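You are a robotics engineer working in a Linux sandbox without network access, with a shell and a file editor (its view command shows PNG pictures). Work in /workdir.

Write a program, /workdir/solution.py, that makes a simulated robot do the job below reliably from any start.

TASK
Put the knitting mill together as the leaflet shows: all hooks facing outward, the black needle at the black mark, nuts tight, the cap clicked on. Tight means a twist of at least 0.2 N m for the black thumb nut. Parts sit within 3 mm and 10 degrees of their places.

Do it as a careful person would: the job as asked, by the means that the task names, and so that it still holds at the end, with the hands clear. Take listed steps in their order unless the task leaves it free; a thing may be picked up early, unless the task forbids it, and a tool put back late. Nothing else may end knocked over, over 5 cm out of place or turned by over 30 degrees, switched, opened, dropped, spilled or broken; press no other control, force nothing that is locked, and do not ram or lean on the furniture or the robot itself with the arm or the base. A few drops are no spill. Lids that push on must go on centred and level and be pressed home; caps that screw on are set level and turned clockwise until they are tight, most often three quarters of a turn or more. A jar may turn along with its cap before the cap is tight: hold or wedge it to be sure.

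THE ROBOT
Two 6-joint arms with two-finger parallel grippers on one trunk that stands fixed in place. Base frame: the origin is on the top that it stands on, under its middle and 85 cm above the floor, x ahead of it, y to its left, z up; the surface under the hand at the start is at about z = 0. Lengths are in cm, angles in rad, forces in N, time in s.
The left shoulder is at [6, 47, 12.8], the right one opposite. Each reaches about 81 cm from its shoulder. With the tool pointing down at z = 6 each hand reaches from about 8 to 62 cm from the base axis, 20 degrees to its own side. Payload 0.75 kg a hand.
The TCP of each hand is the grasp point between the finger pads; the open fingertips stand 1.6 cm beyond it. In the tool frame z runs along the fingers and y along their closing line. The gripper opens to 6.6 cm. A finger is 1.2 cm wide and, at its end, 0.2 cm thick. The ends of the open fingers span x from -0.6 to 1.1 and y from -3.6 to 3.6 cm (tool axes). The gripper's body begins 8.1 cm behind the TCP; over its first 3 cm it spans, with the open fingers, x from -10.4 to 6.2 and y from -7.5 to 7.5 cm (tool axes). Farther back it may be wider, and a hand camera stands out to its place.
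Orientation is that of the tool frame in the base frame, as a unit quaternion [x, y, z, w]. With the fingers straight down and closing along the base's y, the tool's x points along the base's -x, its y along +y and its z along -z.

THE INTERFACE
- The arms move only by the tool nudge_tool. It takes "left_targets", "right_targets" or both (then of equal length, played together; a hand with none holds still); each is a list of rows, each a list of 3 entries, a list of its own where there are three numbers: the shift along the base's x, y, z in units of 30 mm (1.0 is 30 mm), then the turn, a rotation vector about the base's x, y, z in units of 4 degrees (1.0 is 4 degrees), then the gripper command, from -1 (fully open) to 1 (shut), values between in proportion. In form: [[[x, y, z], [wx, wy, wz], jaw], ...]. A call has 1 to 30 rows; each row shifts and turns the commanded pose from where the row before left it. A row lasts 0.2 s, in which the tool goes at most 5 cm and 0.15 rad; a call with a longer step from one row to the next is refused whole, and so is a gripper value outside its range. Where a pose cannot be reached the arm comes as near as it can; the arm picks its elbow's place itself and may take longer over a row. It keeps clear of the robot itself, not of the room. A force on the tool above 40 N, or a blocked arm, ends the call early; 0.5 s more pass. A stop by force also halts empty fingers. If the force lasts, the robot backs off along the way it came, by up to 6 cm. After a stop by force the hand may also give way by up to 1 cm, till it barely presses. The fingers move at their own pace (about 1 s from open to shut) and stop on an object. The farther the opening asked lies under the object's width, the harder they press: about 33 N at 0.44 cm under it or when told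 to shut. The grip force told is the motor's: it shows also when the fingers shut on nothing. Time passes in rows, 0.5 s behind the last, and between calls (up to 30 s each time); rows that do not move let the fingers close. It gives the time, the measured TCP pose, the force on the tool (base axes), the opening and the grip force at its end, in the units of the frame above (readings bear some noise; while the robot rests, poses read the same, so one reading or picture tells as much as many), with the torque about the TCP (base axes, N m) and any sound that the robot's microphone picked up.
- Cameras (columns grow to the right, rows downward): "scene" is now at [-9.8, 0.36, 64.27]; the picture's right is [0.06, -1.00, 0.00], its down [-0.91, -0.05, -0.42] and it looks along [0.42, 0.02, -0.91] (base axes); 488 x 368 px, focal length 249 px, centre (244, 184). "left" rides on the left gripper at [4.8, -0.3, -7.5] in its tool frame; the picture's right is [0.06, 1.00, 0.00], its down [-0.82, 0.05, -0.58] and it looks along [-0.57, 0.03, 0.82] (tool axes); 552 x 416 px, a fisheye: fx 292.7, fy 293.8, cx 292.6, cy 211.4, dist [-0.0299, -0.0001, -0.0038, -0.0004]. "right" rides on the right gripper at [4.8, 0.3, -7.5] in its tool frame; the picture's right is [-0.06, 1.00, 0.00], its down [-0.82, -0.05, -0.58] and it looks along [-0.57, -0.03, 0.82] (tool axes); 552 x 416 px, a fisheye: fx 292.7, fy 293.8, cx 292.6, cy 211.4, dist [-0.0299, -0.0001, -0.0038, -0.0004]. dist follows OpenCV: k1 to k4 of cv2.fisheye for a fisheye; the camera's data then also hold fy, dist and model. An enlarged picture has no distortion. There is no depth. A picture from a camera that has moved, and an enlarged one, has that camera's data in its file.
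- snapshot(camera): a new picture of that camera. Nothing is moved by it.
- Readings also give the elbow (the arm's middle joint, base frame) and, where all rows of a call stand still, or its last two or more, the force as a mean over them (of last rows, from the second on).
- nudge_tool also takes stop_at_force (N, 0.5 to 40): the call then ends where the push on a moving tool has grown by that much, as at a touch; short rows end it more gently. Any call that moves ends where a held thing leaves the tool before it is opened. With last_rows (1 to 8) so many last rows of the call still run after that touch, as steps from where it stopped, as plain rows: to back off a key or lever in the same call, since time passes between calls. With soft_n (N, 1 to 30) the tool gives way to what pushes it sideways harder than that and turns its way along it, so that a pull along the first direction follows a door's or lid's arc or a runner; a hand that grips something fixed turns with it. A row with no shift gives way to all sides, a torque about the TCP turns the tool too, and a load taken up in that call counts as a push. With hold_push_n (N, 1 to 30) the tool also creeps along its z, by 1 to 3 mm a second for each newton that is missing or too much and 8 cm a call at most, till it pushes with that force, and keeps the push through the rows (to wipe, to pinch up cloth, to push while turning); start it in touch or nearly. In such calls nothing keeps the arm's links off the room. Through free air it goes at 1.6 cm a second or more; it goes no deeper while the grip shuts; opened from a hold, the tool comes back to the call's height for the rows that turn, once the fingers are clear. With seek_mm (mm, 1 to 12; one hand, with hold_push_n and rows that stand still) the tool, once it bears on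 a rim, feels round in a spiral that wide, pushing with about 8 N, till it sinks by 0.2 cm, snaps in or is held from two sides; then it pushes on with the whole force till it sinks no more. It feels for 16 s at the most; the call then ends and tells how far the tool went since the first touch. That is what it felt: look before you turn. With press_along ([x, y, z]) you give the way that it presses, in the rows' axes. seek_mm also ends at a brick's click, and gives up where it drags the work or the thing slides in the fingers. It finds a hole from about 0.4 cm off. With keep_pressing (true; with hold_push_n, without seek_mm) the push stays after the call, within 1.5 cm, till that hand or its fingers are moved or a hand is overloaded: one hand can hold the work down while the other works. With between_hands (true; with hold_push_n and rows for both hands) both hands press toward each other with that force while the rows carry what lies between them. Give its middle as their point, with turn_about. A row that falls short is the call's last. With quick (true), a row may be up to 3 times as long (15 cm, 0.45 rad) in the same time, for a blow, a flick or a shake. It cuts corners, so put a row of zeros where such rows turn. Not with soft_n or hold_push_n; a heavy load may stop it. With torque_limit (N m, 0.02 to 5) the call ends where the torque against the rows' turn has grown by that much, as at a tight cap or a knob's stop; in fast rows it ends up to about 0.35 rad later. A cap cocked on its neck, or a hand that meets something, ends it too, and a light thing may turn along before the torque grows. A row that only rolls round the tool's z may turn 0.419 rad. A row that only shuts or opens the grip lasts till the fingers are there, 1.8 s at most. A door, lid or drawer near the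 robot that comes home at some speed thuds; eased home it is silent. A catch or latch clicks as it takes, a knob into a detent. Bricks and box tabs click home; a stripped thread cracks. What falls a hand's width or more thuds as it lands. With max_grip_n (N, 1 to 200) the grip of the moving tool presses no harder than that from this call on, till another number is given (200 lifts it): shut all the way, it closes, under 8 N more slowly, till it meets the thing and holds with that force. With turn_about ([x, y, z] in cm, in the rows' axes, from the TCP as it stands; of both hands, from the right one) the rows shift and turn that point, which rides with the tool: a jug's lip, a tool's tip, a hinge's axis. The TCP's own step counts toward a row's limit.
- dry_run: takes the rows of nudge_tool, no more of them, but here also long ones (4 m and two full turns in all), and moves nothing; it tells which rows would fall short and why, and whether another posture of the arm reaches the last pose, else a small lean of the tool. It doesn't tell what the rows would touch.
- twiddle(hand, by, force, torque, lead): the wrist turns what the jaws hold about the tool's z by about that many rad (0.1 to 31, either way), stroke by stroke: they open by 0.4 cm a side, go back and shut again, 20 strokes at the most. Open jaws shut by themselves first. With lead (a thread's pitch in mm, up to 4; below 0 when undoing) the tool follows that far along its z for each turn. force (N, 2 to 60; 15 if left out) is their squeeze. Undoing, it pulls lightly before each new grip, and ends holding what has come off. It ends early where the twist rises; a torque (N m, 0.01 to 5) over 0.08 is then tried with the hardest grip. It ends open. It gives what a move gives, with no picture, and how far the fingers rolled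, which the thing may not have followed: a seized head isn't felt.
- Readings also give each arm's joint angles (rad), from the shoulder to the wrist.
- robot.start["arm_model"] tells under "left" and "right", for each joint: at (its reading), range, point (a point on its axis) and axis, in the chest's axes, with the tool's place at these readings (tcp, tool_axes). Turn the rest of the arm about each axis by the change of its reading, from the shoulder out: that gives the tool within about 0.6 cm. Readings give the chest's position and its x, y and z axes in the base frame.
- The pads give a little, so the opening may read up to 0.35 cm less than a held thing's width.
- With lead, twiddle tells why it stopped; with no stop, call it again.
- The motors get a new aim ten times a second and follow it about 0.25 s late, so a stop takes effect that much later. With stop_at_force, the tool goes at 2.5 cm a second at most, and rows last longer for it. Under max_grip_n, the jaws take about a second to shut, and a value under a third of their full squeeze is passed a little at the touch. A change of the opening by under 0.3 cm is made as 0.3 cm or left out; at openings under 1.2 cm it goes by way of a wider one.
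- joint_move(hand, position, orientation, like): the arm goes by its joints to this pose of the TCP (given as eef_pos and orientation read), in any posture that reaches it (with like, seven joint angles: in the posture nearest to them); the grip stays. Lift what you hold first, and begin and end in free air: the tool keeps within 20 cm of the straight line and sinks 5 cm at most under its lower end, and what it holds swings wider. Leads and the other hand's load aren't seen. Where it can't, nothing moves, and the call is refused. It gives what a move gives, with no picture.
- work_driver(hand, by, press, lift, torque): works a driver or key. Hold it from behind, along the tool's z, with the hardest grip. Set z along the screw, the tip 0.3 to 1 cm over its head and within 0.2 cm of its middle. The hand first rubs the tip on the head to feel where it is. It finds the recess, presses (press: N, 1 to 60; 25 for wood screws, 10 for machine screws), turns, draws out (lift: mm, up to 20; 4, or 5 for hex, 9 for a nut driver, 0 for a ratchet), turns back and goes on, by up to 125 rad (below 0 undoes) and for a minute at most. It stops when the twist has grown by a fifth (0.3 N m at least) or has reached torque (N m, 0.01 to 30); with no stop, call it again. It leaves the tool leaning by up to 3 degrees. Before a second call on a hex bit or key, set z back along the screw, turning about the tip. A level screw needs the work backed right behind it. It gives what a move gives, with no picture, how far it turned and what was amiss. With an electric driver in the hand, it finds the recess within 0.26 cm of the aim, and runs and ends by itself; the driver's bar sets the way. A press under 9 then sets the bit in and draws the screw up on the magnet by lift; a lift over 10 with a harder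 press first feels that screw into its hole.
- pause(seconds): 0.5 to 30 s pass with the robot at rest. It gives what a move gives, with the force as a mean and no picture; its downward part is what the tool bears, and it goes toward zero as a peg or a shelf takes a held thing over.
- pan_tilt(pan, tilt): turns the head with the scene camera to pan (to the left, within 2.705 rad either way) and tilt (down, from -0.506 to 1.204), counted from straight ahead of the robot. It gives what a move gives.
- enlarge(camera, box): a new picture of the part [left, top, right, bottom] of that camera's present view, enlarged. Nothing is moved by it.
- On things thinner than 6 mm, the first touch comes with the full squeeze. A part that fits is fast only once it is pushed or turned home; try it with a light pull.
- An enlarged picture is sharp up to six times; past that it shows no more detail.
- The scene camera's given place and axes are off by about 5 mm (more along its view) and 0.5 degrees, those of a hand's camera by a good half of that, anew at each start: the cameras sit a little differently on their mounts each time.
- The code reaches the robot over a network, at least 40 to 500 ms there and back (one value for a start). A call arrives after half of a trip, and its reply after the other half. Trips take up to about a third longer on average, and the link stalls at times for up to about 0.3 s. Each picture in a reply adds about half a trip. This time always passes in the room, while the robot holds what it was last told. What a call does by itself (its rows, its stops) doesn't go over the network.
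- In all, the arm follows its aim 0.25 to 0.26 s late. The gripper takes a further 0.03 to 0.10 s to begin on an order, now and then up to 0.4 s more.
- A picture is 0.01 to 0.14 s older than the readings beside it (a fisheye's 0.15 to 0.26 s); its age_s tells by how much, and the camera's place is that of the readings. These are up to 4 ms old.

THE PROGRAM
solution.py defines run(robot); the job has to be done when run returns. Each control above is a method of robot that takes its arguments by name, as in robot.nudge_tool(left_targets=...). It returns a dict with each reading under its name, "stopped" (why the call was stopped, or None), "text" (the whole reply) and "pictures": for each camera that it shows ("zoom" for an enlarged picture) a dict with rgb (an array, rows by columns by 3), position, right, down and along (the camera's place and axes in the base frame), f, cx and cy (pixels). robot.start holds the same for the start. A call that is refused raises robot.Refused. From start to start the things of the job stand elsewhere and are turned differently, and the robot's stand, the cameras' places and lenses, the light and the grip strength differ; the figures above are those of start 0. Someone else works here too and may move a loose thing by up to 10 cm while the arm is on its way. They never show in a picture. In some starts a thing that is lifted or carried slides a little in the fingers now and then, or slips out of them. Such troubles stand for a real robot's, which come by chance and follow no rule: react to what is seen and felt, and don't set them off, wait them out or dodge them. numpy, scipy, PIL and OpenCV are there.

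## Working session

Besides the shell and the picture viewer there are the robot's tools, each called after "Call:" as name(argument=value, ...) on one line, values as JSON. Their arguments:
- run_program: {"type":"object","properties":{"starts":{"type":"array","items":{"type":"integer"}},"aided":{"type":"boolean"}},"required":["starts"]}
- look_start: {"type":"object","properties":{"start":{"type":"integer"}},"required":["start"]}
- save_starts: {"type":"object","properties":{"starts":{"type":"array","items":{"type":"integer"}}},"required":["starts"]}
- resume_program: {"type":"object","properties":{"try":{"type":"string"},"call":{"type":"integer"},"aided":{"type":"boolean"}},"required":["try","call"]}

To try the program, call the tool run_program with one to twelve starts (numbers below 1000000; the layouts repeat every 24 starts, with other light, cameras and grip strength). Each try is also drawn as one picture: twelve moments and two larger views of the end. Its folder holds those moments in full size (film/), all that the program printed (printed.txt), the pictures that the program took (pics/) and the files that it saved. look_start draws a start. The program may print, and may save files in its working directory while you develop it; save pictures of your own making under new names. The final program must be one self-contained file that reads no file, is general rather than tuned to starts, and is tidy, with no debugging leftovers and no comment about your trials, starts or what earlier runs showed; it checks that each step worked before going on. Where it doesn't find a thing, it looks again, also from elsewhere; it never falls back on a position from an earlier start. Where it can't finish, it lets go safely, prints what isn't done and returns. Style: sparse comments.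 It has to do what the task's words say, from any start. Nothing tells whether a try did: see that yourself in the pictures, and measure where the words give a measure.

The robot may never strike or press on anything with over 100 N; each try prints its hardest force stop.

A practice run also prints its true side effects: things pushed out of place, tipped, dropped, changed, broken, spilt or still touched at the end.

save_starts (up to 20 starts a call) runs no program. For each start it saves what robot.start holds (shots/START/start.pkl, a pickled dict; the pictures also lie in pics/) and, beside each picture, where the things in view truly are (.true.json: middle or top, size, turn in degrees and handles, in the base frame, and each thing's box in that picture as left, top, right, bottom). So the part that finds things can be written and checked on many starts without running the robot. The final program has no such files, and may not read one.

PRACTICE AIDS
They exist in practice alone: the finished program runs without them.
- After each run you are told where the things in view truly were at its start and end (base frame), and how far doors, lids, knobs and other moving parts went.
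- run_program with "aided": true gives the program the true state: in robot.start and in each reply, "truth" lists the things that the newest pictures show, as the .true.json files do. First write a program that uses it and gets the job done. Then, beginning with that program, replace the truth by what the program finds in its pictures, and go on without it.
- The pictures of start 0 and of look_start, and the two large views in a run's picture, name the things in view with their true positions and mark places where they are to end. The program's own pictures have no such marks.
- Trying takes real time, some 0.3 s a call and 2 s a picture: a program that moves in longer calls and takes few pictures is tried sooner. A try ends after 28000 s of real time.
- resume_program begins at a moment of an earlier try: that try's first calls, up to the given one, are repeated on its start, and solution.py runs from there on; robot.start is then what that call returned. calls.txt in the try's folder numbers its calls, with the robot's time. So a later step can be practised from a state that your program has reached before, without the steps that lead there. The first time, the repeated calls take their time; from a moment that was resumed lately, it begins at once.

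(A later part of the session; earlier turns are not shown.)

```bash
cd /workdir; cat src/h_work.py
```

```text
# ---------------------------------------------------------------- the work

TWIST, ENOUGH = 0.29, 0.23  # N m beyond the wrist's own friction: aimed at, and taken when the fingers slip
THREAD = 12 * np.pi  # rad from the thread's start down to the lug
NUDGES = [(0, 0), (0, 0), *(0.13 * radial(a * DEG)[:2] for a in (0, 180, 90, 270))]


class Fitter(Bench):

    def __init__(self, robot):
        super().__init__(robot)
        self.plan, self.gripped, self.held = None, None, None

    def choose(self, seat):
        """The plan for a seat: straight there if possible, else by way of a stand or a free spot."""
        def loose():
            free = sorted((p for p in self.pieces if p.part is seat.part and p.seat is None), key=lambda p: p.middle[1])
            return [p for p in self.pieces if p.seat is seat] or free

        if not loose() and not self.search(seat.part):
            raise Trouble(f"no {seat.part.name} is to be seen")
        found = []
        for places, limit in ((lambda p: [seat], 2.5), (lambda p: stands(self, p), 6),
                              (lambda p: free_spots(self, p, seat), np.inf)):
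            for piece in loose():
                seats = places(piece)
                found = sorted(found + (plans(self, piece, piece.T, seats) if seats else []), key=lambda plan: plan.cost)
                while found and found[0].cost < limit:
                    plan = found.pop(0)
                    tool = plan.start @ plan.grasp.T
                    if tool[0, 3] > 16 or not plan.arm.meets_robot(*self.route(plan.arm, plan.arm.true(), tool)):
                        return plan
                    say("  meets robot")  #D
        raise Trouble(f"no grip is found for the {seat.part.name}")

    def close_look(self, arm, part, T, also=()):
        view = arm.look(np.concatenate([put(T, part.corners), *also]), 3.5)
        keep(view, part.name, arm, T0=T, mill=self.mill)  #D
        return view

    def inspect(self, arm, piece, T):
        """Where the hand's camera shows a piece that should lie at T."""
        part, others = piece.part, self.things(piece)
        view = self.close_look(arm, part, T)
        if piece.holder is RACK:
            prior = spread([0.12, 0.12, 0.05], [0.7, 0.7, 2], pivot=6 * Z)
            fit = best_fit([view], part, [T, T @ spin(np.pi)], prior, others)
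        elif piece.holder is MILL:
            fit = best_fit([view], part, [T], spread([0.08, 0.08, 0.05], [2.5, 2.5, 2], pivot=Z), others)
        else:
            fit = self.set_down(view, part, self.fit_loose(view, part, [T], others, 0.5).T, others, 8)
            for starts in candidates(view, part, others)[:1] if fit.score < 0.8 else ():
                rival = self.set_down(view, part, self.fit_loose(view, part, starts, others).T, others, 25)
                say("  rival %.2f against %.2f" % (rival.score, fit.score))  #D
                rival.T = min((rival.T @ turn for turn in part.turns), key=lambda S: norm(gap(T, S)))
                fit = rival if rival.score > max(fit.score + 0.05, 0.62) else fit
        say("  inspect %.2f %.2f %.2f" % (fit.score, fit.share, fit.cover), wrel(T, fit.T))  #D
        if fit.score < 0.4:
            self.pieces.remove(piece)
            raise Trouble(f"the {part.name} is not where it was")
        return fit.T

    def take(self, plan):
        """Grips and lifts the piece; tells whether it lay as planned."""
        arm, piece, grasp = plan.arm, plan.piece, plan.grasp
        arm.jaw = grasp.opening
        self.travel(arm, raised(plan.start @ grasp.T, HOVER))
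        piece.T = self.inspect(arm, piece, plan.start)
        off, tool = gap(plan.start, piece.T), piece.T @ grasp.T
        if (norm(off[:2]) > 0.8 or norm(off[3:5]) > 8 * DEG or abs(off[5]) > 20 * DEG
                or not arm.reaches(tool, raised(tool, HOVER))):
            return False
        plan.start = piece.T
        arm.sink(raised(tool, 0.6), 0.9, 0.12, tries=3)
        arm.go(tool, speed=0.5, free=False, still=2)
        say("  at grasp", wrel(tool, arm.true()))  #D
        if arm.true()[2, 3] > tool[2, 3] + 0.35:
            raise Trouble(f"the fingers did not get round the {piece.part.name}")
        width = arm.grip(0, 200)
        say("  width", width, wrel(tool, arm.true()))  #D
        if not grasp.width - 0.4 < width < grasp.width + 0.3:
            raise Trouble(f"the {piece.part.name} was missed")
        centre = pose(grasp.centre)
        nominal = inv(grasp.T) @ centre
        self.gripped = moved(nominal, gap(nominal, inv(arm.true()) @ piece.T @ centre) * [1, 0, 1, 0, 1, 0]) @ inv(centre)
        piece.holder, piece.seat, self.plan, self.held = arm, None, plan, self.gripped
        arm.go(raised(tool, 2.6), speed=0.6, free=False)
        self.still_held()
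        return True

    def still_held(self):
        if self.plan.arm.width < self.plan.grasp.width - 0.45:
            raise Trouble(f"the {self.plan.piece.part.name} slipped from the fingers")

    def see_held(self, plan, view):
        """Measures the piece's pose in the hand: as it was gripped, unless it has clearly slid."""
        piece, tool = plan.piece, plan.arm.true()
        T, others = tool @ self.gripped, self.things(piece)
        lever, swivel = T[:3, :3] @ plan.grasp.centre, 5 if piece.part in (YELLOW, THUMB_NUT) else 1.2
        pivot = pose(T[:3, 3] + lever, tool[:3, :3])
        slides = [pivot @ pose([x, 0, z], rot(Y * a * DEG)) @ inv(pivot) @ T
                  for x, z, a in ((0, 0, 0), (0, 0.4, 0), (0.3, 0, 0), (-0.3, 0, 0), (0, 0, 7), (0, 0, -7))]
        fit = best_fit([view], piece.part, [T], spread([0.1, 0.06, 0.1], [0.5, 2, swivel], tool, lever), others)
        slid = best_fit([view], piece.part, slides, spread([0.3, 0.06, 0.4], [0.5, 7, swivel], tool, lever), others, T)
        say("  in hand %.2f %.2f" % (fit.score, fit.share), rel(T, fit.T), "slid %.2f" % slid.score, rel(T, slid.T), "width", plan.arm.width)  #D
        if slid.score > fit.score + 0.08:
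            fit, self.gripped = slid, inv(tool) @ slid.T
        piece.T, self.held = fit.T, inv(tool) @ fit.T

    def aim(self, plan):
        """Looks at the mill and at what the hand holds; gives the pose that the piece is to get."""
        arm, piece, seat = plan.arm, plan.piece, plan.seat
        self.still_held()
        views = [arm.look()]
        keep(views[0], "wide", arm, mill=self.mill, T0=arm.true() @ self.held)  #D
        if piece.part not in (YELLOW, TEAL):
            mouth = put(self.mill @ seat.T, disc(1.6, seat.entry, seat.entry, 8))
            views.append(self.close_look(arm, piece.part, arm.true() @ self.held, [mouth]))
        piece.T = arm.true() @ self.held
        mill = self.see_mill(arm, *views)
        self.see_held(plan, views[-1])
        if seat.T[2, 3] < BOARD + 1:
            return self.mill @ seat.T @ plan.turn
        if mill is None or norm(gap(self.mill @ seat.T, mill @ seat.T)[:3]) > 0.7:
            raise Trouble("the mill is not where it was")
        if seat.landmark is not None:
            shape, T = seat.landmark
            shift, clarity = align(views[-1], shape, mill @ T, [(piece.part.shape, piece.T)])
            say("   landmark %.2f" % clarity, shift * 10)  #D
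            keep(views[-1], "landmark", arm, T0=piece.T, mill=mill, seat=piece.part.name, L=mill @ T)  #D
            mill = moved(mill, shift * (clarity > 1.15))
        return mill @ seat.T @ plan.turn

    def lower(self, arm, end, start, stop):
        """Takes the held piece down by stages between two heights over the end; tells whether it got there."""
        above = np.inf
        for height in [*np.arange(start, stop + 0.3, -1.1), *(stop - 0.3 * np.arange(4))]:
            arm.go(raised(end, height) @ inv(self.held), speed=0.5, free=False, still=2)
            before, above = above, (arm.true() @ self.held)[2, 3] - end[2, 3]
            say("   lower %.2f" % height, wrel(end, arm.true() @ self.held), arm.reply[arm.side + "_wrist_force"], sounds(arm))  #D
            if (height < stop and above < stop + 0.25) or (above - height > 0.45 and before - above < 0.15):
                break
        self.still_held()
        return above < stop + 0.25

    def insert(self, plan):
        arm, seat, part = plan.arm, plan.seat, plan.piece.part
        end = self.mill @ seat.T @ plan.turn
        self.travel(arm, raised(end, seat.entry + seat.lookout) @ inv(self.held), put(self.held, part.corners), plan.piece)
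        for nudge in NUDGES:
            end = moved(self.aim(plan), nudge)
            if part is THUMB_NUT and (tilt(plan.piece.T) > 5 * DEG or norm(self.held[:2, 3]) > 0.3):
                raise Trouble("the nut sits askew in the fingers")
            points = put(self.held, [-7 * X, 7 * X] if part is TEAL else [0 * X])
            arm.sink(raised(end, seat.entry + 0.3) @ inv(self.held), 0.5, 0.06, points)
            if self.lower(arm, end, seat.entry - 0.25, seat.release):
                return end
            keep(arm.look(put(end, disc(1, seat.entry, seat.entry, 8)), 3), "stuck", arm, T0=arm.true() @ self.held, mill=end @ inv(seat.T @ plan.turn))  #D
            arm.go(raised(end, seat.entry + seat.lookout + 0.4) @ inv(self.held), speed=0.8, free=False, still=3)
        raise Trouble(f"the {part.name} does not go in")

    def let_go(self, arm):
        tool = arm.true()
        arm.ease()
        arm.grip(min(OPEN, arm.width + 0.85))
        back = tool @ pose(-HOVER * Z)
        if arm.reaches(back):
            arm.go(back, speed=1.0, free=False, still=2)

    def clicked(self):
        return self.sounds[-1:] == ["snap"]

    def click_on(self, arm, piece):
        """Presses on the cap with the shut fingers, harder by steps, until it is heard to snap on."""
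        points = self.obstacles(piece)
        turn = min(RED.turns, key=lambda turn: stance_cost(self, arm, piece.T @ turn @ PRESS, 0, HOVER, points))
        for _ in range(3):
            if self.clicked():
                return
            arm.jaw = 2.5
            self.travel(arm, raised(piece.T @ turn @ PRESS, 2.0), but=piece)
            self.see_mill(arm, arm.look())
            seen = self.check(arm, piece)
            tool = moved(piece.T @ turn @ PRESS, gap(piece.T, seen)[:2])
            arm.grip(0)
            arm.sink(raised(tool, 0.5), 0.5, 0.08)
            for force in range(0, 80, 4):
                if not arm.go(tool, speed=0.3, free=False, still=3, push=force):
                    break
                say("   press", force, wrel(tool, arm.true()), arm.reply[arm.side + "_wrist_force"])  #D
                if self.clicked() or arm.reply[arm.side + "_wrist_force"][2] > 33 or gap(tool, arm.true())[2] < -0.4:
                    break
            arm.ease()
            arm.go(raised(tool, 2.0), speed=1.0, free=False, still=2)
        if not self.clicked():
            print("The cap was pressed hard but not heard to click.")

    def carry(self, plan):
        """Takes the held piece to the plan's seat; a nut is started on its thread and stays in the fingers."""
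        arm, piece, seat = plan.arm, plan.piece, plan.seat
        if piece.part is RED:
            self.sounds.clear()
        piece.T, self.plan = self.insert(plan), None
        piece.holder = MILL if seat.T[2, 3] > BOARD + 1 else RACK if seat.entry else None
        piece.seat = seat if seat in SEATS else None
        if piece.part is THUMB_NUT:
            arm.roll(1.5, 0.2)
            arm.ease()
            piece.turned = 1.5
        else:
            self.let_go(arm)

    def check(self, arm, piece):
        view = self.close_look(arm, piece.part, piece.T)
        starts = [raised(piece.T, z) for z in np.arange(0, piece.seat.entry + 0.3, 0.8)]
        fit = best_fit([view], piece.part, starts, spread([0.08, 0.08, 0.3], [1.5, 1.5, 3]), self.things(piece))
        say("  check %.2f %.2f %.2f" % (fit.score, fit.share, fit.cover), wrel(piece.T, fit.T))  #D
        proud = fit.T[2, 3] > piece.T[2, 3] + 0.7 and piece.part is not YELLOW  # the clamp ring takes that one down
        if fit.cover < 0.3 or proud:
            piece.T, piece.sits = fit.T, False
            raise Trouble(f"the {piece.part.name} is not on its seat")
        return fit.T

    def centre_on(self, arm, piece, pad, clearance):
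        """Brings the open fingers round a nut on its stud, pad cm along them and clearance above the lug."""
        T = raised(self.mill @ piece.seat.T, 0.6 * max(0, 1 - piece.turned / THREAD))
        tool = arm.true()
        starts = [moved(T, s * (tool[:3, 3] - T[:3, 3]) * [1, 1, 0]) @ spin(a * DEG) for a in (-10, 0, 10) for s in (0, 1)]
        fit = best_fit([self.close_look(arm, THUMB_NUT, T)], THUMB_NUT, starts, spread([0.3, 0.3, 0.1], [0.5, 0.5, 15]),
                       self.things(piece))
        say("  centre %.2f %.2f %.2f" % (fit.score, fit.share, fit.cover), wrel(T, fit.T), wrel(tool, fit.T)[:2])  #D
        if fit.share < 0.2:
            raise Trouble("the nut is not on its stud")
        place = [*fit.T[:2, 3], piece.seat.T[2, 3] + 1.5 + clearance]
        goal = hand_pose(place, heading(-tool[:3, 0]) / DEG) @ pose(-pad * X)
        if norm(gap(tool, goal)[:2]) > 0.08 or abs(gap(tool, goal)[2]) > 0.15:
            arm.go(raised(goal, 0.6), speed=1.0)
            arm.sink(goal, 0.3, 0.07, tries=3)
            arm.ease()
        return goal

    def run_down(self, arm, piece, drag):
        """Turns a nut stroke by stroke until the twist rises; notes in drag the torque of free strokes."""
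        tool = None
        for stroke in range(12):
            arm.grip(4.1)
            look = stroke % 3 == 0 or norm(gap(tool, arm.true())[:3]) > 0.25
            arm.roll(-2.8 - arm.q[5] * arm.spin, still=3 * look)
            if look:
                tool = self.centre_on(arm, piece, 0.0, 0.6)
            if arm.grip(0, 20) < 2.3:
                raise Trouble("the nut was missed")
            before, fast = arm.q[5], np.clip(THREAD - 2 - piece.turned, 0, 5.6)
            ran = all(arm.roll(angle, step, torque_limit=limit)
                      for angle, step, limit in ((fast, 0.4, 0.2), (5.6 - fast, 0.1, 0.12)) if angle > 0.05)
            piece.turned += abs(arm.q[5] - before)
            self.st(arm, "roll %.1f" % piece.turned, tool)  #D
            if not ran:
                return
            drag.append(arm.reply[arm.side + "_torque"][2])
        raise Trouble("the nut does not come to rest on the lug")

    def cinch(self, arm, piece, drag):
        """Turns a nut on in small steps with the hardest grip; gives the greatest twist that it took."""
        arm.grip(4.1)
        arm.roll(-1.5 - arm.q[5] * arm.spin, still=3)
        tool = self.centre_on(arm, piece, 0.35, 0.35)
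        width, torques, twist = arm.grip(0, 200), [], 0.0
        while len(torques) < 30 and twist < TWIST and arm.width > max(width - 0.06, 2.3):
            arm.roll(0.03, still=3)
            self.st(arm, "fine", tool)  #D
            torques.append(arm.reply[arm.side + "_torque"][2])
            if len(torques) >= 3:
                twist = max(twist, np.mean(torques[-3:]) - np.mean(drag))
            if len(torques) > 9 and twist < 0.07:
                break
        piece.turned += 0.03 * len(torques)
        arm.roll(-0.03)
        say("  twist %.2f drag %.2f" % (twist, np.mean(drag)))  #D
        return twist

    def tighten(self, arm, piece):
        if arm in self.parked:
            arm.jaw = 4.1
            self.travel(arm, hand_pose(put(self.mill @ piece.seat.T, 4 * Z), -70 * arm.sign), but=piece)
        drag, twist = [0.07], 0.0
        for attempt in range(4):
            if twist < 0.07:
                self.run_down(arm, piece, drag)
            twist = max(twist, self.cinch(arm, piece, drag))
            if twist >= (ENOUGH if attempt else TWIST):
                self.let_go(arm)
                return
        raise Trouble("the nut does not get tight")

    def st(self, arm, tag, tool):  #D
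        say("    ", tag, "q6 %.3f lag %.3f" % (arm.q[5], arm.aim[5] - arm.q[5]), wrel(tool, arm.true())[:3], arm.reply[arm.side + "_wrist_force"], arm.reply[arm.side + "_torque"][2], arm.width, sounds(arm))  #D

    def work_on(self, seat):
        """One go at a seat."""
        piece = next((p for p in self.pieces if p.seat is seat and p.sits), None)
        arm = self.arms[int(seat.T[1, 3] < 0)]
        if piece is None:
            plan = self.choose(seat)
            arm, piece = plan.arm, plan.piece
            say("==", SEATS.index(seat), seat.part.name, arm.side, "cost %.2f" % plan.cost, "t", self.robot.t, "call", self.robot.n, "staged" * (plan.seat is not seat), "yaw/lean", [(round(heading(-T[:3, 0]) / DEG), round(180 - tilt(T) / DEG)) for T in (plan.start @ plan.grasp.T, self.mill @ plan.seat.T @ plan.turn @ plan.grasp.T)])  #D
            if not self.take(plan):
                return
            self.carry(plan)
            if plan.seat is not seat:
                return
            piece.sits = True
            if seat.part is not THUMB_NUT:
                self.check(arm, piece)
        if seat.part is RED:
            self.click_on(arm, piece)
        if seat.part is THUMB_NUT:
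            self.tighten(arm, piece)
            self.track_mill()
        piece.home = True

    def put_back(self):
        """Sets down what a hand still holds where it was taken, and opens the hands."""
        plan = self.plan
        if plan is not None and plan.arm.width > plan.grasp.width - 0.45:
            arm, tool = plan.arm, plan.start @ inv(self.held)
            self.travel(arm, raised(tool, HOVER), put(self.held, plan.piece.part.corners), plan.piece)
            arm.sink(raised(tool, 2.3), 0.5, 0.06, put(self.held, [0 * X]))
            self.lower(arm, plan.start, 1.7, 0)
        self.plan = None
        for arm in self.arms:
            if arm not in self.parked:
                self.let_go(arm)

    def open_seats(self):
        done = [piece.seat for piece in self.pieces if piece.home]
        return [seat for seat in SEATS if seat not in done]

    def take_stock(self):
        self.put_back()
        self.track_mill()
        self.review()
        self.survey()

    def prepare(self):
        self.find_mill()
        self.survey()
        for arm in self.arms:
            self.calibrate(arm)

    def assemble(self):
        goes, sure = dict.fromkeys(SEATS, 0), True
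        while self.open_seats():
            seat = self.open_seats()[0]
            checkpoint(self, SEATS.index(seat))  #D
            goes[seat] += 1
            if goes[seat] > 10:
                raise Trouble(f"the {seat.part.name} could not be fitted")
            try:
                if sure:
                    self.work_on(seat)
                if not sure or not self.open_seats():
                    self.take_stock()
                sure = True
            except Trouble as trouble:
                say("!!", trouble, "t", self.robot.t, "call", self.robot.n, [sounds(a) for a in self.arms])  #D
                sure = False


def run(robot):
    fitter = Fitter(robot)
    try:
        fitter.prepare()
        fitter.assemble()
    except Trouble as trouble:
        print(f"Stopped because {trouble}.")
        with contextlib.suppress(Trouble):
            fitter.put_back()
            fitter.park(*fitter.arms)
    left = [seat.part.name for seat in fitter.open_seats()]
    print("Not fitted: " + ", ".join(left) if left else "The mill is put together.")
```

```bash
cd /workdir; cat src/a_geom.py src/c_kit.py
```

```text
"""Assembles the knitting mill. Lengths are in cm, poses are 4 x 4 matrices."""
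import contextlib
import functools
import itertools
import re

import cv2
import numpy as np
from scipy import ndimage
from scipy.optimize import least_squares
from scipy.spatial import ConvexHull
from scipy.spatial.transform import Rotation

X, Y, Z = np.eye(3)
DEG = np.pi / 180
DOWN = np.diag([-1.0, 1.0, -1.0])


class Trouble(Exception):
    pass


def unit(v):
    return v / (np.linalg.norm(v, axis=-1, keepdims=True) + 1e-12)


def norm(v):
    return float(np.linalg.norm(v))


def wrap(a, period=2 * np.pi):
    return (a + period / 2) % period - period / 2


def rot(w):
    a = norm(w)
    if a < 1e-12:
        return np.eye(3)
    x, y, z = np.asarray(w) / a
    k = np.array([[0, -z, y], [z, 0, -x], [-y, x, 0]])
    return np.eye(3) + np.sin(a) * k + (1 - np.cos(a)) * k @ k


def rotvec(R):
    return Rotation.from_matrix(R).as_rotvec()


def pose(p=(0, 0, 0), R=None):
    T = np.eye(4)
    T[:3, 3] = p
    if R is not None:
        T[:3, :3] = R
    return T


def inv(T):
    return pose(-T[:3, :3].T @ T[:3, 3], T[:3, :3].T)


def put(T, P):
    return np.asarray(P, float) @ T[:3, :3].T + T[:3, 3]


def spin(a):
    return pose(R=rot(Z * a))


def heading(v):
    return float(np.arctan2(v[1], v[0]))


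def radial(a):
    return np.stack([np.cos(a), np.sin(a), 0 * a], -1)


def gap(A, B):
    """Shift and turn, in the outer axes, that lead from pose A to pose B."""
    return np.r_[B[:3, 3] - A[:3, 3], rotvec(B[:3, :3] @ A[:3, :3].T)]


def moved(T, d):
    d = np.r_[d, np.zeros(6 - len(d))]
    return pose(T[:3, 3] + d[:3], rot(d[3:]) @ T[:3, :3])


def raised(T, dz):
    return moved(T, Z * dz)


def at_height(T, z):
    return raised(T, z - T[2, 3])


def level(T):
    return pose([*T[:2, 3], 0], rot(Z * heading(T[:3, 0])))


def tilt(T):
    return float(np.arccos(np.clip(T[2, 2], -1, 1)))


def hand_pose(p, yaw=0.0, lean=0.0):
    """A hand over p, its camera behind it as seen along yaw, its fingers leaning ahead (degrees)."""
    return pose(p, rot(Z * yaw * DEG) @ rot(-Y * lean * DEG) @ DOWN)


# ---------------------------------------------------------------- the kit's shapes

def prism(outline, low, high):
    return np.array([[x, y, z] for z in (low, high) for x, y in outline])


def box(x, y, z):
    return np.array([[a, b, c] for a in x for b in y for c in z], float)


def disc(radius, low, high, sides=32, at=(0, 0)):
    return prism(radius * radial(np.arange(sides) * 2 * np.pi / sides)[:, :2] + at, low, high)


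def rounded(x, y, radius):
    a = np.linspace(0, np.pi / 2, 6)
    return [(cx + sx * radius * (np.cos(t) - 1), cy + sy * radius * (np.sin(t) - 1))
            for cx, sx in zip(x, (-1, 1)) for cy, sy in zip(y, (-1, 1)) for t in a]


def hole(corners, colour="hole", traced=True, step=0.15):
    return Solid(corners, colour, step=step, traced=traced)


@functools.lru_cache(64)
def fingers(width):
    wedge = np.r_[box((-0.12, 0.88), (-0.02, 0.15), [1.5]), box((-1.9, 1.9), (0.49, 2.33), [-3.5])]
    root = np.r_[box((-1.9, 2.0), (0.49, 3.6), [-3.5]), box((-2.9, 3.7), (0.8, 4.0), [-6.3])]
    return [Solid((corners + Y * width / 2) * [1, side, 1], "black", step=step, traced=corners is wedge)
            for corners, step in ((wedge, 0.12), (root, 9)) for side in (-1, 1)]


OPEN = 6.6
PALM = [Solid(box((-10.4, 6.2), (-7.5, 7.5), (-13, -8.1)), "black", step=9, traced=False),
        Solid(box((2.5, 7.0), (-2.5, 2.5), (-8.1, -7.0)), "black", step=9, traced=False)]


def station(radius, degrees, z):
    return pose(radius * radial(degrees * DEG) + z * Z, rot(Z * degrees * DEG))


BOARD, DECK, TOP = 0.9, 2.25, 7.1
SLOTS = [station(4.8, 30 * k, TOP) for k in range(12)]
MARKED = 6
MARK = box((-5.6, -5.4), (-0.15, 0.15), [TOP])
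STUDS = [station(9.8, -60, 6.1), station(9.8, 120, 6.1)]
SHAFT = station(9.28, 230, 7.6)
SOCKET = station(8.8, 35, 4.5)
FRAME = pose([1.75, 9.93, 2.9])
MILL = [
    Solid(disc(5.78, DECK, TOP, 48), "white", step=0.2, holes=[
        hole(disc(3.7, DECK, TOP, 48), "white"),
        *(hole(put(T, box((-0.45, 0.45), (-0.35, 0.35), (-3, 0))), traced=k != MARKED, step=0.1)
          for k, T in enumerate(SLOTS))]),
    Solid(prism(rounded((-8.71, 8.71), (-12.13, 12.13), 1.96), 1.0, DECK), "pink", step=0.2),
    Solid(put(SOCKET, disc(1.18, -2.3, 0)), "pink", [hole(put(SOCKET, box((-0.55, 0.55), (-0.55, 0.55), (-2, 0))))]),
    *(Solid(put(T, disc(0.28, -3.8, -0.1, 8)), "steel", traced=False) for T in (*STUDS, SHAFT)),
    *(Solid(box(x, (-0.35, 0.35), (TOP - 0.5, TOP + 0.02)), "black", traced=False) for x in ((-5.85, -5.3), (-4.3, -3.68))),
]
DRUM_TOP = np.concatenate([disc(radius, TOP, TOP, 48)[:48] for radius in (3.7, 4.2, 4.7, 5.2)])
STUD_END = [Solid(np.r_[disc(0.3, -0.9, -0.08, 24), disc(0.22, -0.08, 0, 24)], "steel", step=0.04)]
SHAFT_END = [Solid(np.r_[disc(0.4, -1, -0.15, 24), disc(0.25, -0.15, 0, 24)], "steel", step=0.04)]
FRAME_BARS = [Solid(box((-1.35, 1.35), (-1.95, 1.95), (-0.65, 0)), "pink", step=0.1,
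                    holes=[hole(box((-1.1, 1.1), (-1.7, 1.7), (-0.65, 0)), step=0.1)])]
SOCKET_TOP = [Solid(disc(1.18, -1, 0), "pink", [hole(box((-0.55, 0.55), (-0.55, 0.55), (-2, 0)), step=0.04)])]


def needle(colour):
    profiles = ([(-0.4, 0.3), (0.4, 0.3), (0.4, 5), (0, 5.6), (-0.4, 5.6)],
                [(-0.4, 5.6), (0, 5.6), (0, 6.62), (-0.4, 6.62)],
                [(-0.4, 6.62), (0.9, 6.62), (0.6, 7.1), (-0.1, 7.1)],
                [(0.55, 6.62), (0.9, 6.62), (0.9, 5.93), (0.7, 5.93)])
    pieces = [prism(p, -0.3, 0.3)[:, [0, 2, 1]] for p in profiles]
    pieces[0] = np.r_[pieces[0], box((-0.25, 0.25), (-0.15, 0.15), [0])]
    return [Solid(corners, colour, step=0.06) for corners in pieces]


def ring(colour, outer, height):
    return Solid(disc(outer, 0, height, 48), colour, [hole(disc(5.9, 0, height, 48), colour)])


LUG = [(6.5, -1.27), (10.27, -1.27), (11.1, -0.54), (11.1, 0.54), (10.27, 1.27), (6.5, 1.27)]
GEAR_RING = [ring("yellow", 6.88, 1.4)]
CLAMP_RING = [ring("teal", 6.9, 1)] + [
    Solid(prism(LUG, 0, 1) * [s, 1, 1], "teal", [hole(disc(0.39, 0, 1, 16, (9.8 * s, 0)), step=0.06)]) for s in (-1, 1)]
NUT = [Solid(disc(1.34, 0.45, 1.5, 12), "black", [hole(disc(0.34, 0.5, 1.5, 16), step=0.05)], step=0.06),
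       Solid(disc(0.6, 0, 0.45, 8), "black", traced=False)]
BLUE_NEEDLE, BLACK_NEEDLE = needle("blue"), needle("black")
RACK_HOLES = np.arange(-9, 9.1, 3.6)
RACK = [Solid(box((-1.3, 1.3), (-10.4, 10.4), (0, 2)), "wood", step=0.1,
              holes=[hole(box((-0.45, 0.45), (y - 0.35, y + 0.35), (0.1, 2)), step=0.1) for y in RACK_HOLES])]
BLOCK = [Solid(box((-1.3, 1.3), (-1.3, 1.3), (0, 2)), "wood", step=0.1)]
WHEEL = [Solid(np.r_[disc(2.7, 3.47, 4.37), disc(2.62, 4.37, 4.45)], "white",
               [hole(disc(0.46, 3.47, 4.45, 16), step=0.06)], step=0.1),
         Solid(disc(2.15, 0, 1.3), "white", step=0.1), Solid(disc(0.9, 1.3, 3.47, 12), "white", traced=False),
         Solid(np.r_[disc(0.55, 4.45, 6.37, 16, (2.1, 0)), disc(0.38, 6.37, 6.57, 16, (2.1, 0))], "pink", step=0.08)]
CAP = [Solid(np.r_[disc(0.85, 0, 1.2, 24), disc(0.5, 1.2, 1.5, 24)], "red", step=0.05)]
COUNTER = [Solid(box((-1.6, 1.6), (-1, 1), (0, 2.2)), "orange", step=0.08),
           Solid(box((-1.15, 1.15), (-0.6, 0.6), (2.1, 2.21)), "label", traced=False)]
GUIDE = [Solid(corners, "green", step=0.07) for corners in (
    np.r_[box((-0.5, 0.5), (-0.5, 0.5), (0.3, 8.5)), box((-0.35, 0.35), (-0.35, 0.35), [0])],
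    box((0.5, 2.07), (-0.45, 0.45), (7.7, 8.5)), disc(0.63, 7.7, 8.5, 24, (2.07, 0)))]


class Grasp:
    """The hand's pose in a part's frame: the pads meet at centre, and the fingertips go deep beyond it."""

    def __init__(self, centre, width, yaw, deep, pitch=0, spare=1.4, pad=0.38, cost=0.0):
        self.centre, self.width, self.opening = np.array(centre, float), width, min(OPEN, width + spare)
        self.T = hand_pose(centre, yaw, pitch) @ pose([-pad, 0, deep - 1.5])
        self.cost = cost + 0.5 * (1.4 - spare)


class Part:
    """A kind of loose part: its looks, the turn after which it is the same, how it may lie and be held."""

    def __init__(self, name, shape, colours, period, grasps, lying=()):
        self.name, self.shape, self.colours, self.period, self.grasps = name, shape, colours.split(), period, grasps
        self.corners = np.concatenate([s.corners for s in shape])
        self.middle = (self.corners.min(0) + self.corners.max(0)) / 2
        self.radius = np.linalg.norm(self.corners - self.middle, axis=1).max()
        self.turns = [spin(a * DEG) for a in range(0, 360, period or 20)]
        rolls = [pose(R=rot(w * 90 * DEG)) for w in (0 * Z, *lying)]
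        self.rests = [raised(T, BOARD - put(T, self.corners)[:, 2].min()) for T in rolls]

    def yaws(self, T):
        """The degrees of turn about the upright within which the part at that pose looks different."""
        return self.period if abs(T[2, 2]) > 0.9 else 360


def side_grasps(heights, width, thickness):
    """Grasps across a lying bar, leaning so that it can be stood up afterwards."""
    return [Grasp((0, 0, z), width, yaw, (thickness / 2 - short - 0.5 * np.sin(lean * DEG)) / np.cos(lean * DEG),
                  side * (90 - lean), spare, cost=0.1 * i + 0.02 * abs(lean - 40) + 6 * (short - 0.08))
            for i, z in enumerate(heights) for yaw in (90, -90) for side in (1, -1)
            for lean in (0, 20, 30, 40, 50) for spare, short in ((1.4, 0.08), (0.8, 0.08), (0.8, 0.3))]


NEEDLE_GRASPS = [Grasp((0.08, 0, 5.9), 0.6, 180, 0.6), Grasp((-0.1, 0, 5.9), 0.6, 0, 0.6, cost=1.5),
                 *side_grasps((4.4,), 0.8, 0.7)]
YELLOW = Part("yellow gear ring", GEAR_RING, "yellow", 0, [Grasp((6.45, 0, 1.05), 1.05, yaw, 0.3) for yaw in (90, -90)])
TEAL = Part("teal clamp ring", CLAMP_RING, "teal", 180,
            [Grasp((8, 0, 0.55), 2.54, 180, 0.35), Grasp((8.2, 0, 0.55), 2.54, 0, 0.35, cost=1.5)])
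THUMB_NUT = Part("black thumb nut", NUT, "black", 30,
                 [Grasp((0, 0, 1.0), 2.65, 15, 0.55, spare=spare, pad=0) for spare in (1.4, 0.8)])
BLACK = Part("black needle", BLACK_NEEDLE, "black", 360, NEEDLE_GRASPS, (X, -X))
BLUE = Part("blue needle", BLUE_NEEDLE, "blue", 360, NEEDLE_GRASPS, (X, -X))
CRANK = Part("white crank wheel", WHEEL, "white pink", 360,
             [Grasp((0, 0, 3.92), 5.4, yaw, 0.4, pad=0.3, cost=0.3 * (1 - np.cos(yaw * DEG)) * (abs(yaw) > 120))
              for yaw in range(-180, 180, 15)])
RED = Part("red cap", CAP, "red", 0,
           [Grasp((0, 0, 0.7), 1.7, 90, 0.4, pitch, spare, 0.3, cost=1.5 * (pitch != 0))
            for pitch in (0, -40, 40, -50, 50, -90, 90) for spare in (1.4, 0.8)], (X, -X))
PRESS = Grasp((0, 0, 1.5), 0, 0, 0).T  # the shut fingertips on the cap
ORANGE = Part("orange row counter", COUNTER, "orange", 180,
              [Grasp((0, 0, 1.55), width, yaw, 0.45, pitch, cost=0.02 * abs(pitch) + 0.1 * width)
               for yaw, width in ((0, 2.0), (90, 3.2)) for pitch in range(-45, 46, 15)])
GREEN = Part("green yarn guide", GUIDE, "green", 360,
             [Grasp((0, 0, 7.4), 1.0, yaw, 0.6, pitch, cost=0.02 * abs(pitch) + 0.5 * (yaw == 180))
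              for yaw, pitch in ((0, 0), (0, 15), (0, -12), (180, 15), (180, 30))]
             + side_grasps((4.8, 5.6, 4.0), 1.0, 1.0), (X, -X))


class Seat:
    """Where a part ends, in the mill's frame.

    The part first touches at entry above that and is let go at release. The hand's
    camera sees the landmark, a (shape, pose) pair, with the part held at lookout above the entry.
    """

    def __init__(self, part, T, entry, release=0.0, landmark=None, lookout=1.3, cost=0.0):
        self.part, self.T, self.entry, self.release, self.cost = part, T, entry, release, cost
        self.landmark, self.lookout = landmark, lookout


SEATS = [
    Seat(YELLOW, pose([0, 0, DECK]), TOP - DECK, TOP - DECK - 0.6),
    Seat(TEAL, station(0, 120, 3.9), TOP - 3.9),
    *(Seat(THUMB_NUT, at_height(T, 4.9), 1.15, 0.55, (STUD_END, T), 4.2) for T in STUDS),
    Seat(BLACK, at_height(SLOTS[MARKED], 4.6), 2.5, lookout=5.0),
    *(Seat(BLUE, at_height(T, 4.6), 2.5, lookout=3.3) for T in SLOTS[MARKED + 1:] + SLOTS[:MARKED]),
    Seat(CRANK, pose(at_height(SHAFT, DECK)[:3, 3], rot(-Z * 90 * DEG)), 7.6 - DECK),
    Seat(RED, at_height(SHAFT, 6.7), 0.9, 0.3, (SHAFT_END, SHAFT), 3.2),
    Seat(ORANGE, at_height(FRAME, DECK) @ spin(90 * DEG), 2.9 - DECK, 0.0, (FRAME_BARS, FRAME), 3.5),
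    Seat(GREEN, at_height(SOCKET, 2.5) @ spin(np.pi), 2.0, 0.0, (SOCKET_TOP, SOCKET), 3.5),
]
```

```bash
cd /workdir; cat src/d_arm.py
```

```text
# ---------------------------------------------------------------- the arms

FRICTION = np.array([2.5, 14, 4, 3, 3.5, 3]) * 1e-3  # rad by which a moving joint trails its command
GIVE = np.array([1, 4, 1, 0, 0, 0]) * 1e-3  # rad by which it trails for each N m
USUAL_LOAD = np.array([0, 5, 3, 0, 0, 0])


class Arm:
    """One arm, moved in true poses.

    It learns two things as it works: how far the joints, the shoulder and the
    camera truly lie from their readings, and how far the joints trail their commands.
    """

    def __init__(self, robot, side, sounds):
        self.robot, self.side, self.sounds = robot, side, sounds
        start = robot.start
        model = start["arm_model"][side]
        chest = np.subtract(start[side + "_eef_pos"], model["tcp"])
        self.joints = [i for i, axis in enumerate(model["axis"]) if any(axis)]
        self.axes = unit(np.array(model["axis"])[self.joints])
        self.points = np.array(model["point"])[self.joints] + chest
        self.zero = np.array(model["at"])[self.joints]
        self.limits = np.array(model["range"])[self.joints] + [0.04, -0.04]
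        self.limits[[2, 4], 0] = 0.42, 0.25  # clear of the stretched elbow and the straight wrist
        self.tip = pose(model["tcp"] + chest, Rotation.from_matrix(np.transpose(model["tool_axes"])).as_matrix())
        self.sign, self.spin = np.sign(self.points[0, 1]), np.sign(self.axes[5] @ self.tip[:3, 2])
        self.note(start)
        self.whole, self.gain = View(start["pictures"][side]), np.ones(3)
        self.lens = inv(self.tip) @ self.whole.T
        self.jaw = OPEN
        # joint offsets, give under load, shoulder's place, camera's shift and turn
        self.errors = np.zeros(21)
        self.error_prior = np.diag(np.r_[np.full(6, 3 * DEG), np.array([1, 1, 2, 8, 4, 1]) * 1e-3,
                                         0.8, 0.8, 0.25, np.full(3, 0.3), np.full(3, 0.4 * DEG)] ** -2.0)
        self.sightings = []
        # command's offset, sag under load, friction, friction under load, local rest
        self.lag = np.r_[np.zeros(12), FRICTION, np.zeros(12)]
        self.lag_cov = np.diag(np.r_[np.zeros(6), np.array([0, 1.5, 3, 6, 6, 0]) * 1e-3, FRICTION / 2,
                                     np.array([0, 1.5, 1.5, 0, 0, 0]) * 1e-3, np.full(6, 3e-3)] ** 2)
        self.anchor()

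    def note(self, reply):
        """Takes the joint angles that agree best with all of the rounded readings."""
        self.reply, self.width = reply, reply[self.side + "_grip_width"]
        self.sounds += re.findall("snap|pop", str(reply.get("heard")))
        told = pose(reply[self.side + "_eef_pos"], Rotation.from_quat(reply[self.side + "_orientation"]).as_matrix())
        q = (np.array(reply[self.side + "_joint angles"])[self.joints] / DEG).round(1) * DEG
        T, J, _ = self.chain(q)
        info = spread(0.015, 0.05)
        self.q = q + np.linalg.solve(J.T @ info @ J + np.eye(6) / (0.03 * DEG) ** 2, J.T @ info @ gap(T, told))

    def anchor(self, doubt=1.0):
        """Starts the record of the command anew, after a call that has moved it on its own."""
        self.command, self.aim = self.chain(self.q)[0], self.q
        self.lag[:6] = self.lag_cov[:6] = self.lag_cov[:, :6] = 0
        self.lag_cov[:6, :6] = np.linalg.inv(spread(0.6 * doubt, 0.7 * doubt))
        LAGLOG.append((self.side, "anchor", self.q, self.reply["text"][-300:]))  #D

    def chain(self, q):
        """The tool's pose, its Jacobian and a rough gravity torque at each joint."""
        T, axes, points = np.eye(4), [], []
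        for axis, point, angle in zip(self.axes, self.points, q - self.zero):
            axes.append(T[:3, :3] @ axis)
            points.append(put(T, point))
            R = rot(axis * angle)
            T = T @ pose(point - R @ point, R)
        T, axes, points = T @ self.tip, np.array(axes), np.array(points)
        mass = np.array([0, 0, 0.7, 0.6, 0.3, 0.8])
        lever = np.array([mass[j:] @ (points[j:] - points[j]) for j in range(6)])
        load = (np.cross(lever, -0.1 * Z) * axes).sum(1)
        return T, np.r_[np.cross(axes, T[:3, 3] - points).T, axes.T], load

    def solve(self, T, q):
        for _ in range(40):
            now, J, _ = self.chain(q)
            step = np.linalg.lstsq(J, gap(now, T), rcond=None)[0]
            q = q + step / max(1, abs(step).max() / 0.4)
            if abs(step).max() < 1e-4:
                return q
        return None

    def bent(self, q):
        return q + self.errors[:6] + self.errors[6:12] * (self.chain(q)[2] - USUAL_LOAD)

    def true(self, q=None):
        return moved(self.chain(self.bent(self.q if q is None else q))[0], self.errors[12:15])

    def mount(self):
        return moved(self.lens, self.errors[15:])

    def angles(self, T, near=None):
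        """The readings at which the tool truly is at T, or None if that is out of reach."""
        if near is None:
            across = T[:2, 3] - self.points[0, :2]
            waist = heading(across) * self.axes[0, 2]
            near = np.array([waist, 0, 1.5, 0, 1.6, 0])
            turned = self.chain(near)[0]
            near[5] = heading(turned[:3, :3].T @ T[:3, 0]) * (self.chain(near)[1][3:, 5] @ turned[:3, 2])
        goal = self.solve(moved(T, -self.errors[12:15]), near)
        if goal is None:
            return None
        q = 2 * goal - self.bent(goal)
        q = wrap(q + goal - self.bent(q))
        return q if (q > self.limits[:, 0]).all() and (q < self.limits[:, 1]).all() else None

    def reaches(self, *poses):
        return all(self.angles(T) is not None for T in poses)

    def aloft(self, T, z):
        """The pose at that height, leaning outward as far as the wrist needs it to."""
        T = at_height(T, z)
        axis = unit(np.cross(T[:3, 3] - self.points[0], Z))
        for lean in range(0, 50, 5):
            leaning = moved(T, np.r_[0, 0, 0, axis * lean * DEG])
            if self.reaches(leaning):
                return leaning
        return None

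    def meets_robot(self, *targets):
        poses = [self.chain(q)[0] for q in self.path(targets, 3)]
        poses = [self.command] + [poses[i] for i in np.linspace(0, len(poses) - 1, 16).round().astype(int)[1:]]
        rows = [self.row(gap(a, b)) for a, b in zip(poses, poses[1:])]
        return "fall short" in self.robot.dry_run(**{self.side + "_targets": rows})["text"]

    def trail(self, q, way):
        T, J, load = self.chain(q)
        offset = np.linalg.inv(J)
        return np.c_[offset[:, :3], offset[:, 3:] @ T[:3, :3], np.diag(load), np.diag(way),
                     np.diag(way * (abs(load) - 5)), np.eye(6)]

    def path(self, targets, speed):
        qs, T0 = [self.q], self.true()
        for T1 in targets:
            q0, q1 = qs[-1], self.angles(T1)
            if q1 is None:
                raise Trouble(f"the {self.side} hand cannot reach {T1[:3, 3].round(1)}")
            turn = abs(q1 - q0)
            count = int(max(norm(gap(T0, T1)[:3]) / speed, (turn[5] + turn[0]) / 0.1 if turn[5] > 0.3 else 0,
                            norm(gap(T0, T1)[3:]) / 0.1, turn[:5].max() / 0.13)) + 1
            for s in np.arange(1, count + 1) / count:
                blend = q0 + s * (q1 - q0)
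                T = pose(T0[:3, 3] + s * (T1[:3, 3] - T0[:3, 3]), self.true(blend)[:3, :3])
                q = self.angles(T, blend)
                qs.append(blend if q is None else q)
            T0 = T1
        return qs

    def row(self, d=np.zeros(6)):
        return [(d[:3] / 3).tolist(), (d[3:] / (4 * DEG)).tolist(), float(np.clip(1 - 2 * self.jaw / OPEN, -1, 1))]

    def send(self, rows, **options):
        for i in range(0, len(rows), 30):
            try:
                self.note(self.robot.nudge_tool(**{self.side + "_targets": rows[i:i + 30]}, **options))
            except self.robot.Refused as refusal:
                self.anchor()
                raise Trouble(f"a move was refused: {refusal}") from refusal
            self.reply.get("heard") and say("   HEARD", self.reply["heard"])  #D
            if self.reply["stopped"] or "as far as" in self.reply["text"]:
                self.anchor(0.3 if "now the measured" in self.reply["text"] else 1)
                return False
        return True

    def go(self, *targets, speed=3.0, free=True, still=1, push=0.0):
        """Moves along straight lines, pushing down with push N; tells whether the call ran through."""
        qs = self.path(targets, speed)
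        centre = self.trail(self.q, np.zeros(6)) @ self.lag
        band = self.trail(self.q, np.ones(6)) @ self.lag - centre
        way = np.clip((self.aim - self.q - centre) / np.maximum(band, 1e-3), -1, 1)
        rows, edge, driven = [], self.q, np.zeros(6, bool)
        for q in qs[1:]:
            going = abs(q - edge) > 5e-4
            way, edge, driven = np.where(going, np.sign(q - edge), way), np.where(going, q, edge), driven | going
            self.aim = q + self.trail(q, way) @ self.lag - GIVE * self.chain(q)[1][2] * push / 100
            T = self.chain(self.aim)[0]
            d = gap(self.command, T)
            parts = int(max(norm(d[:3]) / 4.9, norm(d[3:]) / 0.148)) + 1
            rows += [self.row(d / parts)] * parts
            self.command = T
        before = self.q
        LAGLOG.append((self.side, self.q, qs, self.aim, way, driven, free))  #D
        if not self.send(rows + [self.row()] * still):
            return False
        LAGLOG[-1] += (self.q,)  #D
        if free:
            self.learn_lag(self.trail(self.q, way)[driven], (self.aim - self.q)[driven], norm(self.q[:5] - before[:5]))
        return True

    def fly(self, *targets):
        if not self.go(*targets, still=3):
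            raise Trouble(f"the {self.side} arm was stopped on its way: {self.reply['stopped']}")

    def learn_lag(self, H, seen, travel):
        self.lag_cov[24:, 24:] += np.eye(6) * (0.5e-3 ** 2 + 4e-3 ** 2 * min(travel, 1))
        gain = self.lag_cov @ H.T @ np.linalg.inv(H @ self.lag_cov @ H.T + np.eye(len(H)) * 1.6e-3 ** 2)
        self.lag = self.lag + gain @ (seen - H @ self.lag)
        self.lag_cov = self.lag_cov - gain @ H @ self.lag_cov

    def sink(self, T, start, within, points=((0, 0, 1.2),), tries=5):
        """Comes down to T from start above it, correcting until the tool's points are in line."""
        for height in [start] + [0.0] * tries:
            sunk = min(0.0, self.true()[2, 3] - 0.05 - T[2, 3] - height)
            if not self.go(raised(T, height + max(sunk, -0.2 - height)), speed=1.0, still=2):
                raise Trouble(f"the {self.side} hand met something on its way down")
            miss = put(self.true(), points) - put(T, points)
            say("    sink", height, (miss * 10).round(1).tolist(), rel(T, self.true())[3:])  #D
            if height == 0 and np.linalg.norm(miss[:, :2], axis=1).max() < within and abs(miss[:, 2].mean()) < 0.25:
                return True
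        return False

    def ease(self):
        """Takes the command back to where friction alone holds the arm."""
        self.aim = self.q + self.trail(self.q, np.zeros(6)) @ self.lag
        T = self.chain(self.aim)[0]
        d, self.command = gap(self.command, T), T
        self.send([self.row(d / 2)] * 2)

    def roll(self, angle, step=0.4, still=0, **options):
        """Turns the last joint alone, clockwise as seen from the wrist; tells whether the call ran through."""
        count = int(abs(angle) / step) + 1
        axis = self.command[:3, :3] @ rot(-self.lag[3:6]) @ Z
        d = np.r_[0, 0, 0, axis * angle / count]
        self.command = moved(self.command, d * count)
        self.aim = self.aim + np.eye(6)[5] * angle * self.spin
        return self.send([self.row(d)] * count + [self.row()] * still, **options)

    def grip(self, width, force=None):
        self.jaw = width
        self.send([self.row()], **({} if force is None else {"max_grip_n": force}))
        return self.width

    def look(self, around=None, zoom=4.0):
        """A picture from the hand's camera, enlarged about some points if they leave room for that."""
        self.whole.T = self.true() @ self.mount()
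        box = None if around is None else self.whole.box(around, zoom)
        if box is None or box[2] - box[0] > 0.75 * self.whole.size[0]:
            view = View(self.robot.snapshot(camera=self.side)["pictures"][self.side], self.gain)
        else:
            view = View(self.robot.enlarge(camera=self.side, box=box)["pictures"]["zoom"], self.gain)
        view.q, view.fingers = self.q, fingers(self.width)
        return self.place(view)

    def place(self, view):
        view.tool = self.true(view.q)
        view.T = view.tool @ self.mount()
        view.hands = [(view.fingers, view.tool)]
        return view

    def see_fingers(self, *views):
        """Learns from the fingers' outline where the camera sits on the hand."""
        view = views[0]
        for v in views:
            v.hands = []
        fit = Fit(views, view.fingers, view.tool, spread(0.4, 0.4), reaches=(24, 16, 9, 5, 3, 2))
        if fit.share > 0.35:
            turn = np.kron(np.eye(2), view.tool[:3, :3])
            cov = np.linalg.inv(turn.T @ fit.info @ turn + spread(5, 20)) + np.linalg.inv(spread(0.03, 0.2))
            self.sightings.append((None, inv(view.T) @ fit.T, np.linalg.inv(cov), np.eye(4)))
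            self.refit()
        for v in views:
            self.place(v)
        return fit

    def calibrate(self, view, fit, mill):
        """Takes in where a picture showed the mill."""
        lever = np.eye(6)
        lever[:3, 3:] = np.cross(np.eye(3), fit.T[:3, 3] - view.T[:3, 3]).T
        cov = np.linalg.inv(fit.info + spread(5, 20)) + lever @ np.linalg.inv(spread(0.02, 0.06)) @ lever.T
        self.sightings.append((view.q, inv(view.T) @ fit.T, np.linalg.inv(cov), mill))
        self.refit()
        self.place(view)

    def refit(self):
        for _ in range(3):
            H, pull = self.error_prior.copy(), -self.error_prior @ self.errors
            for q, seen, info, place in self.sightings:
                tool, J = np.eye(4), np.zeros((6, 15))
                if q is not None:
                    tool, joints = self.true(q), self.chain(self.bent(q))[1]
                eye = tool @ self.mount()
                there, R = eye @ seen, tool[:3, :3]
                if q is not None:
                    joints[:3] += np.cross(joints[3:].T, there[:3, 3] - tool[:3, 3]).T
                    J = np.c_[joints, joints * (self.chain(q)[2] - USUAL_LOAD), np.eye(6, 3)]
                J = np.c_[J, np.r_[R, 0 * R], np.r_[np.cross(R.T, there[:3, 3] - eye[:3, 3]).T, R]]
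                miss = gap(there, place)
                info = info / (1 + miss @ info @ miss / 30)
                H, pull = H + J.T @ info @ J, pull + J.T @ info @ miss
            self.errors = self.errors + np.linalg.solve(H, pull)
```

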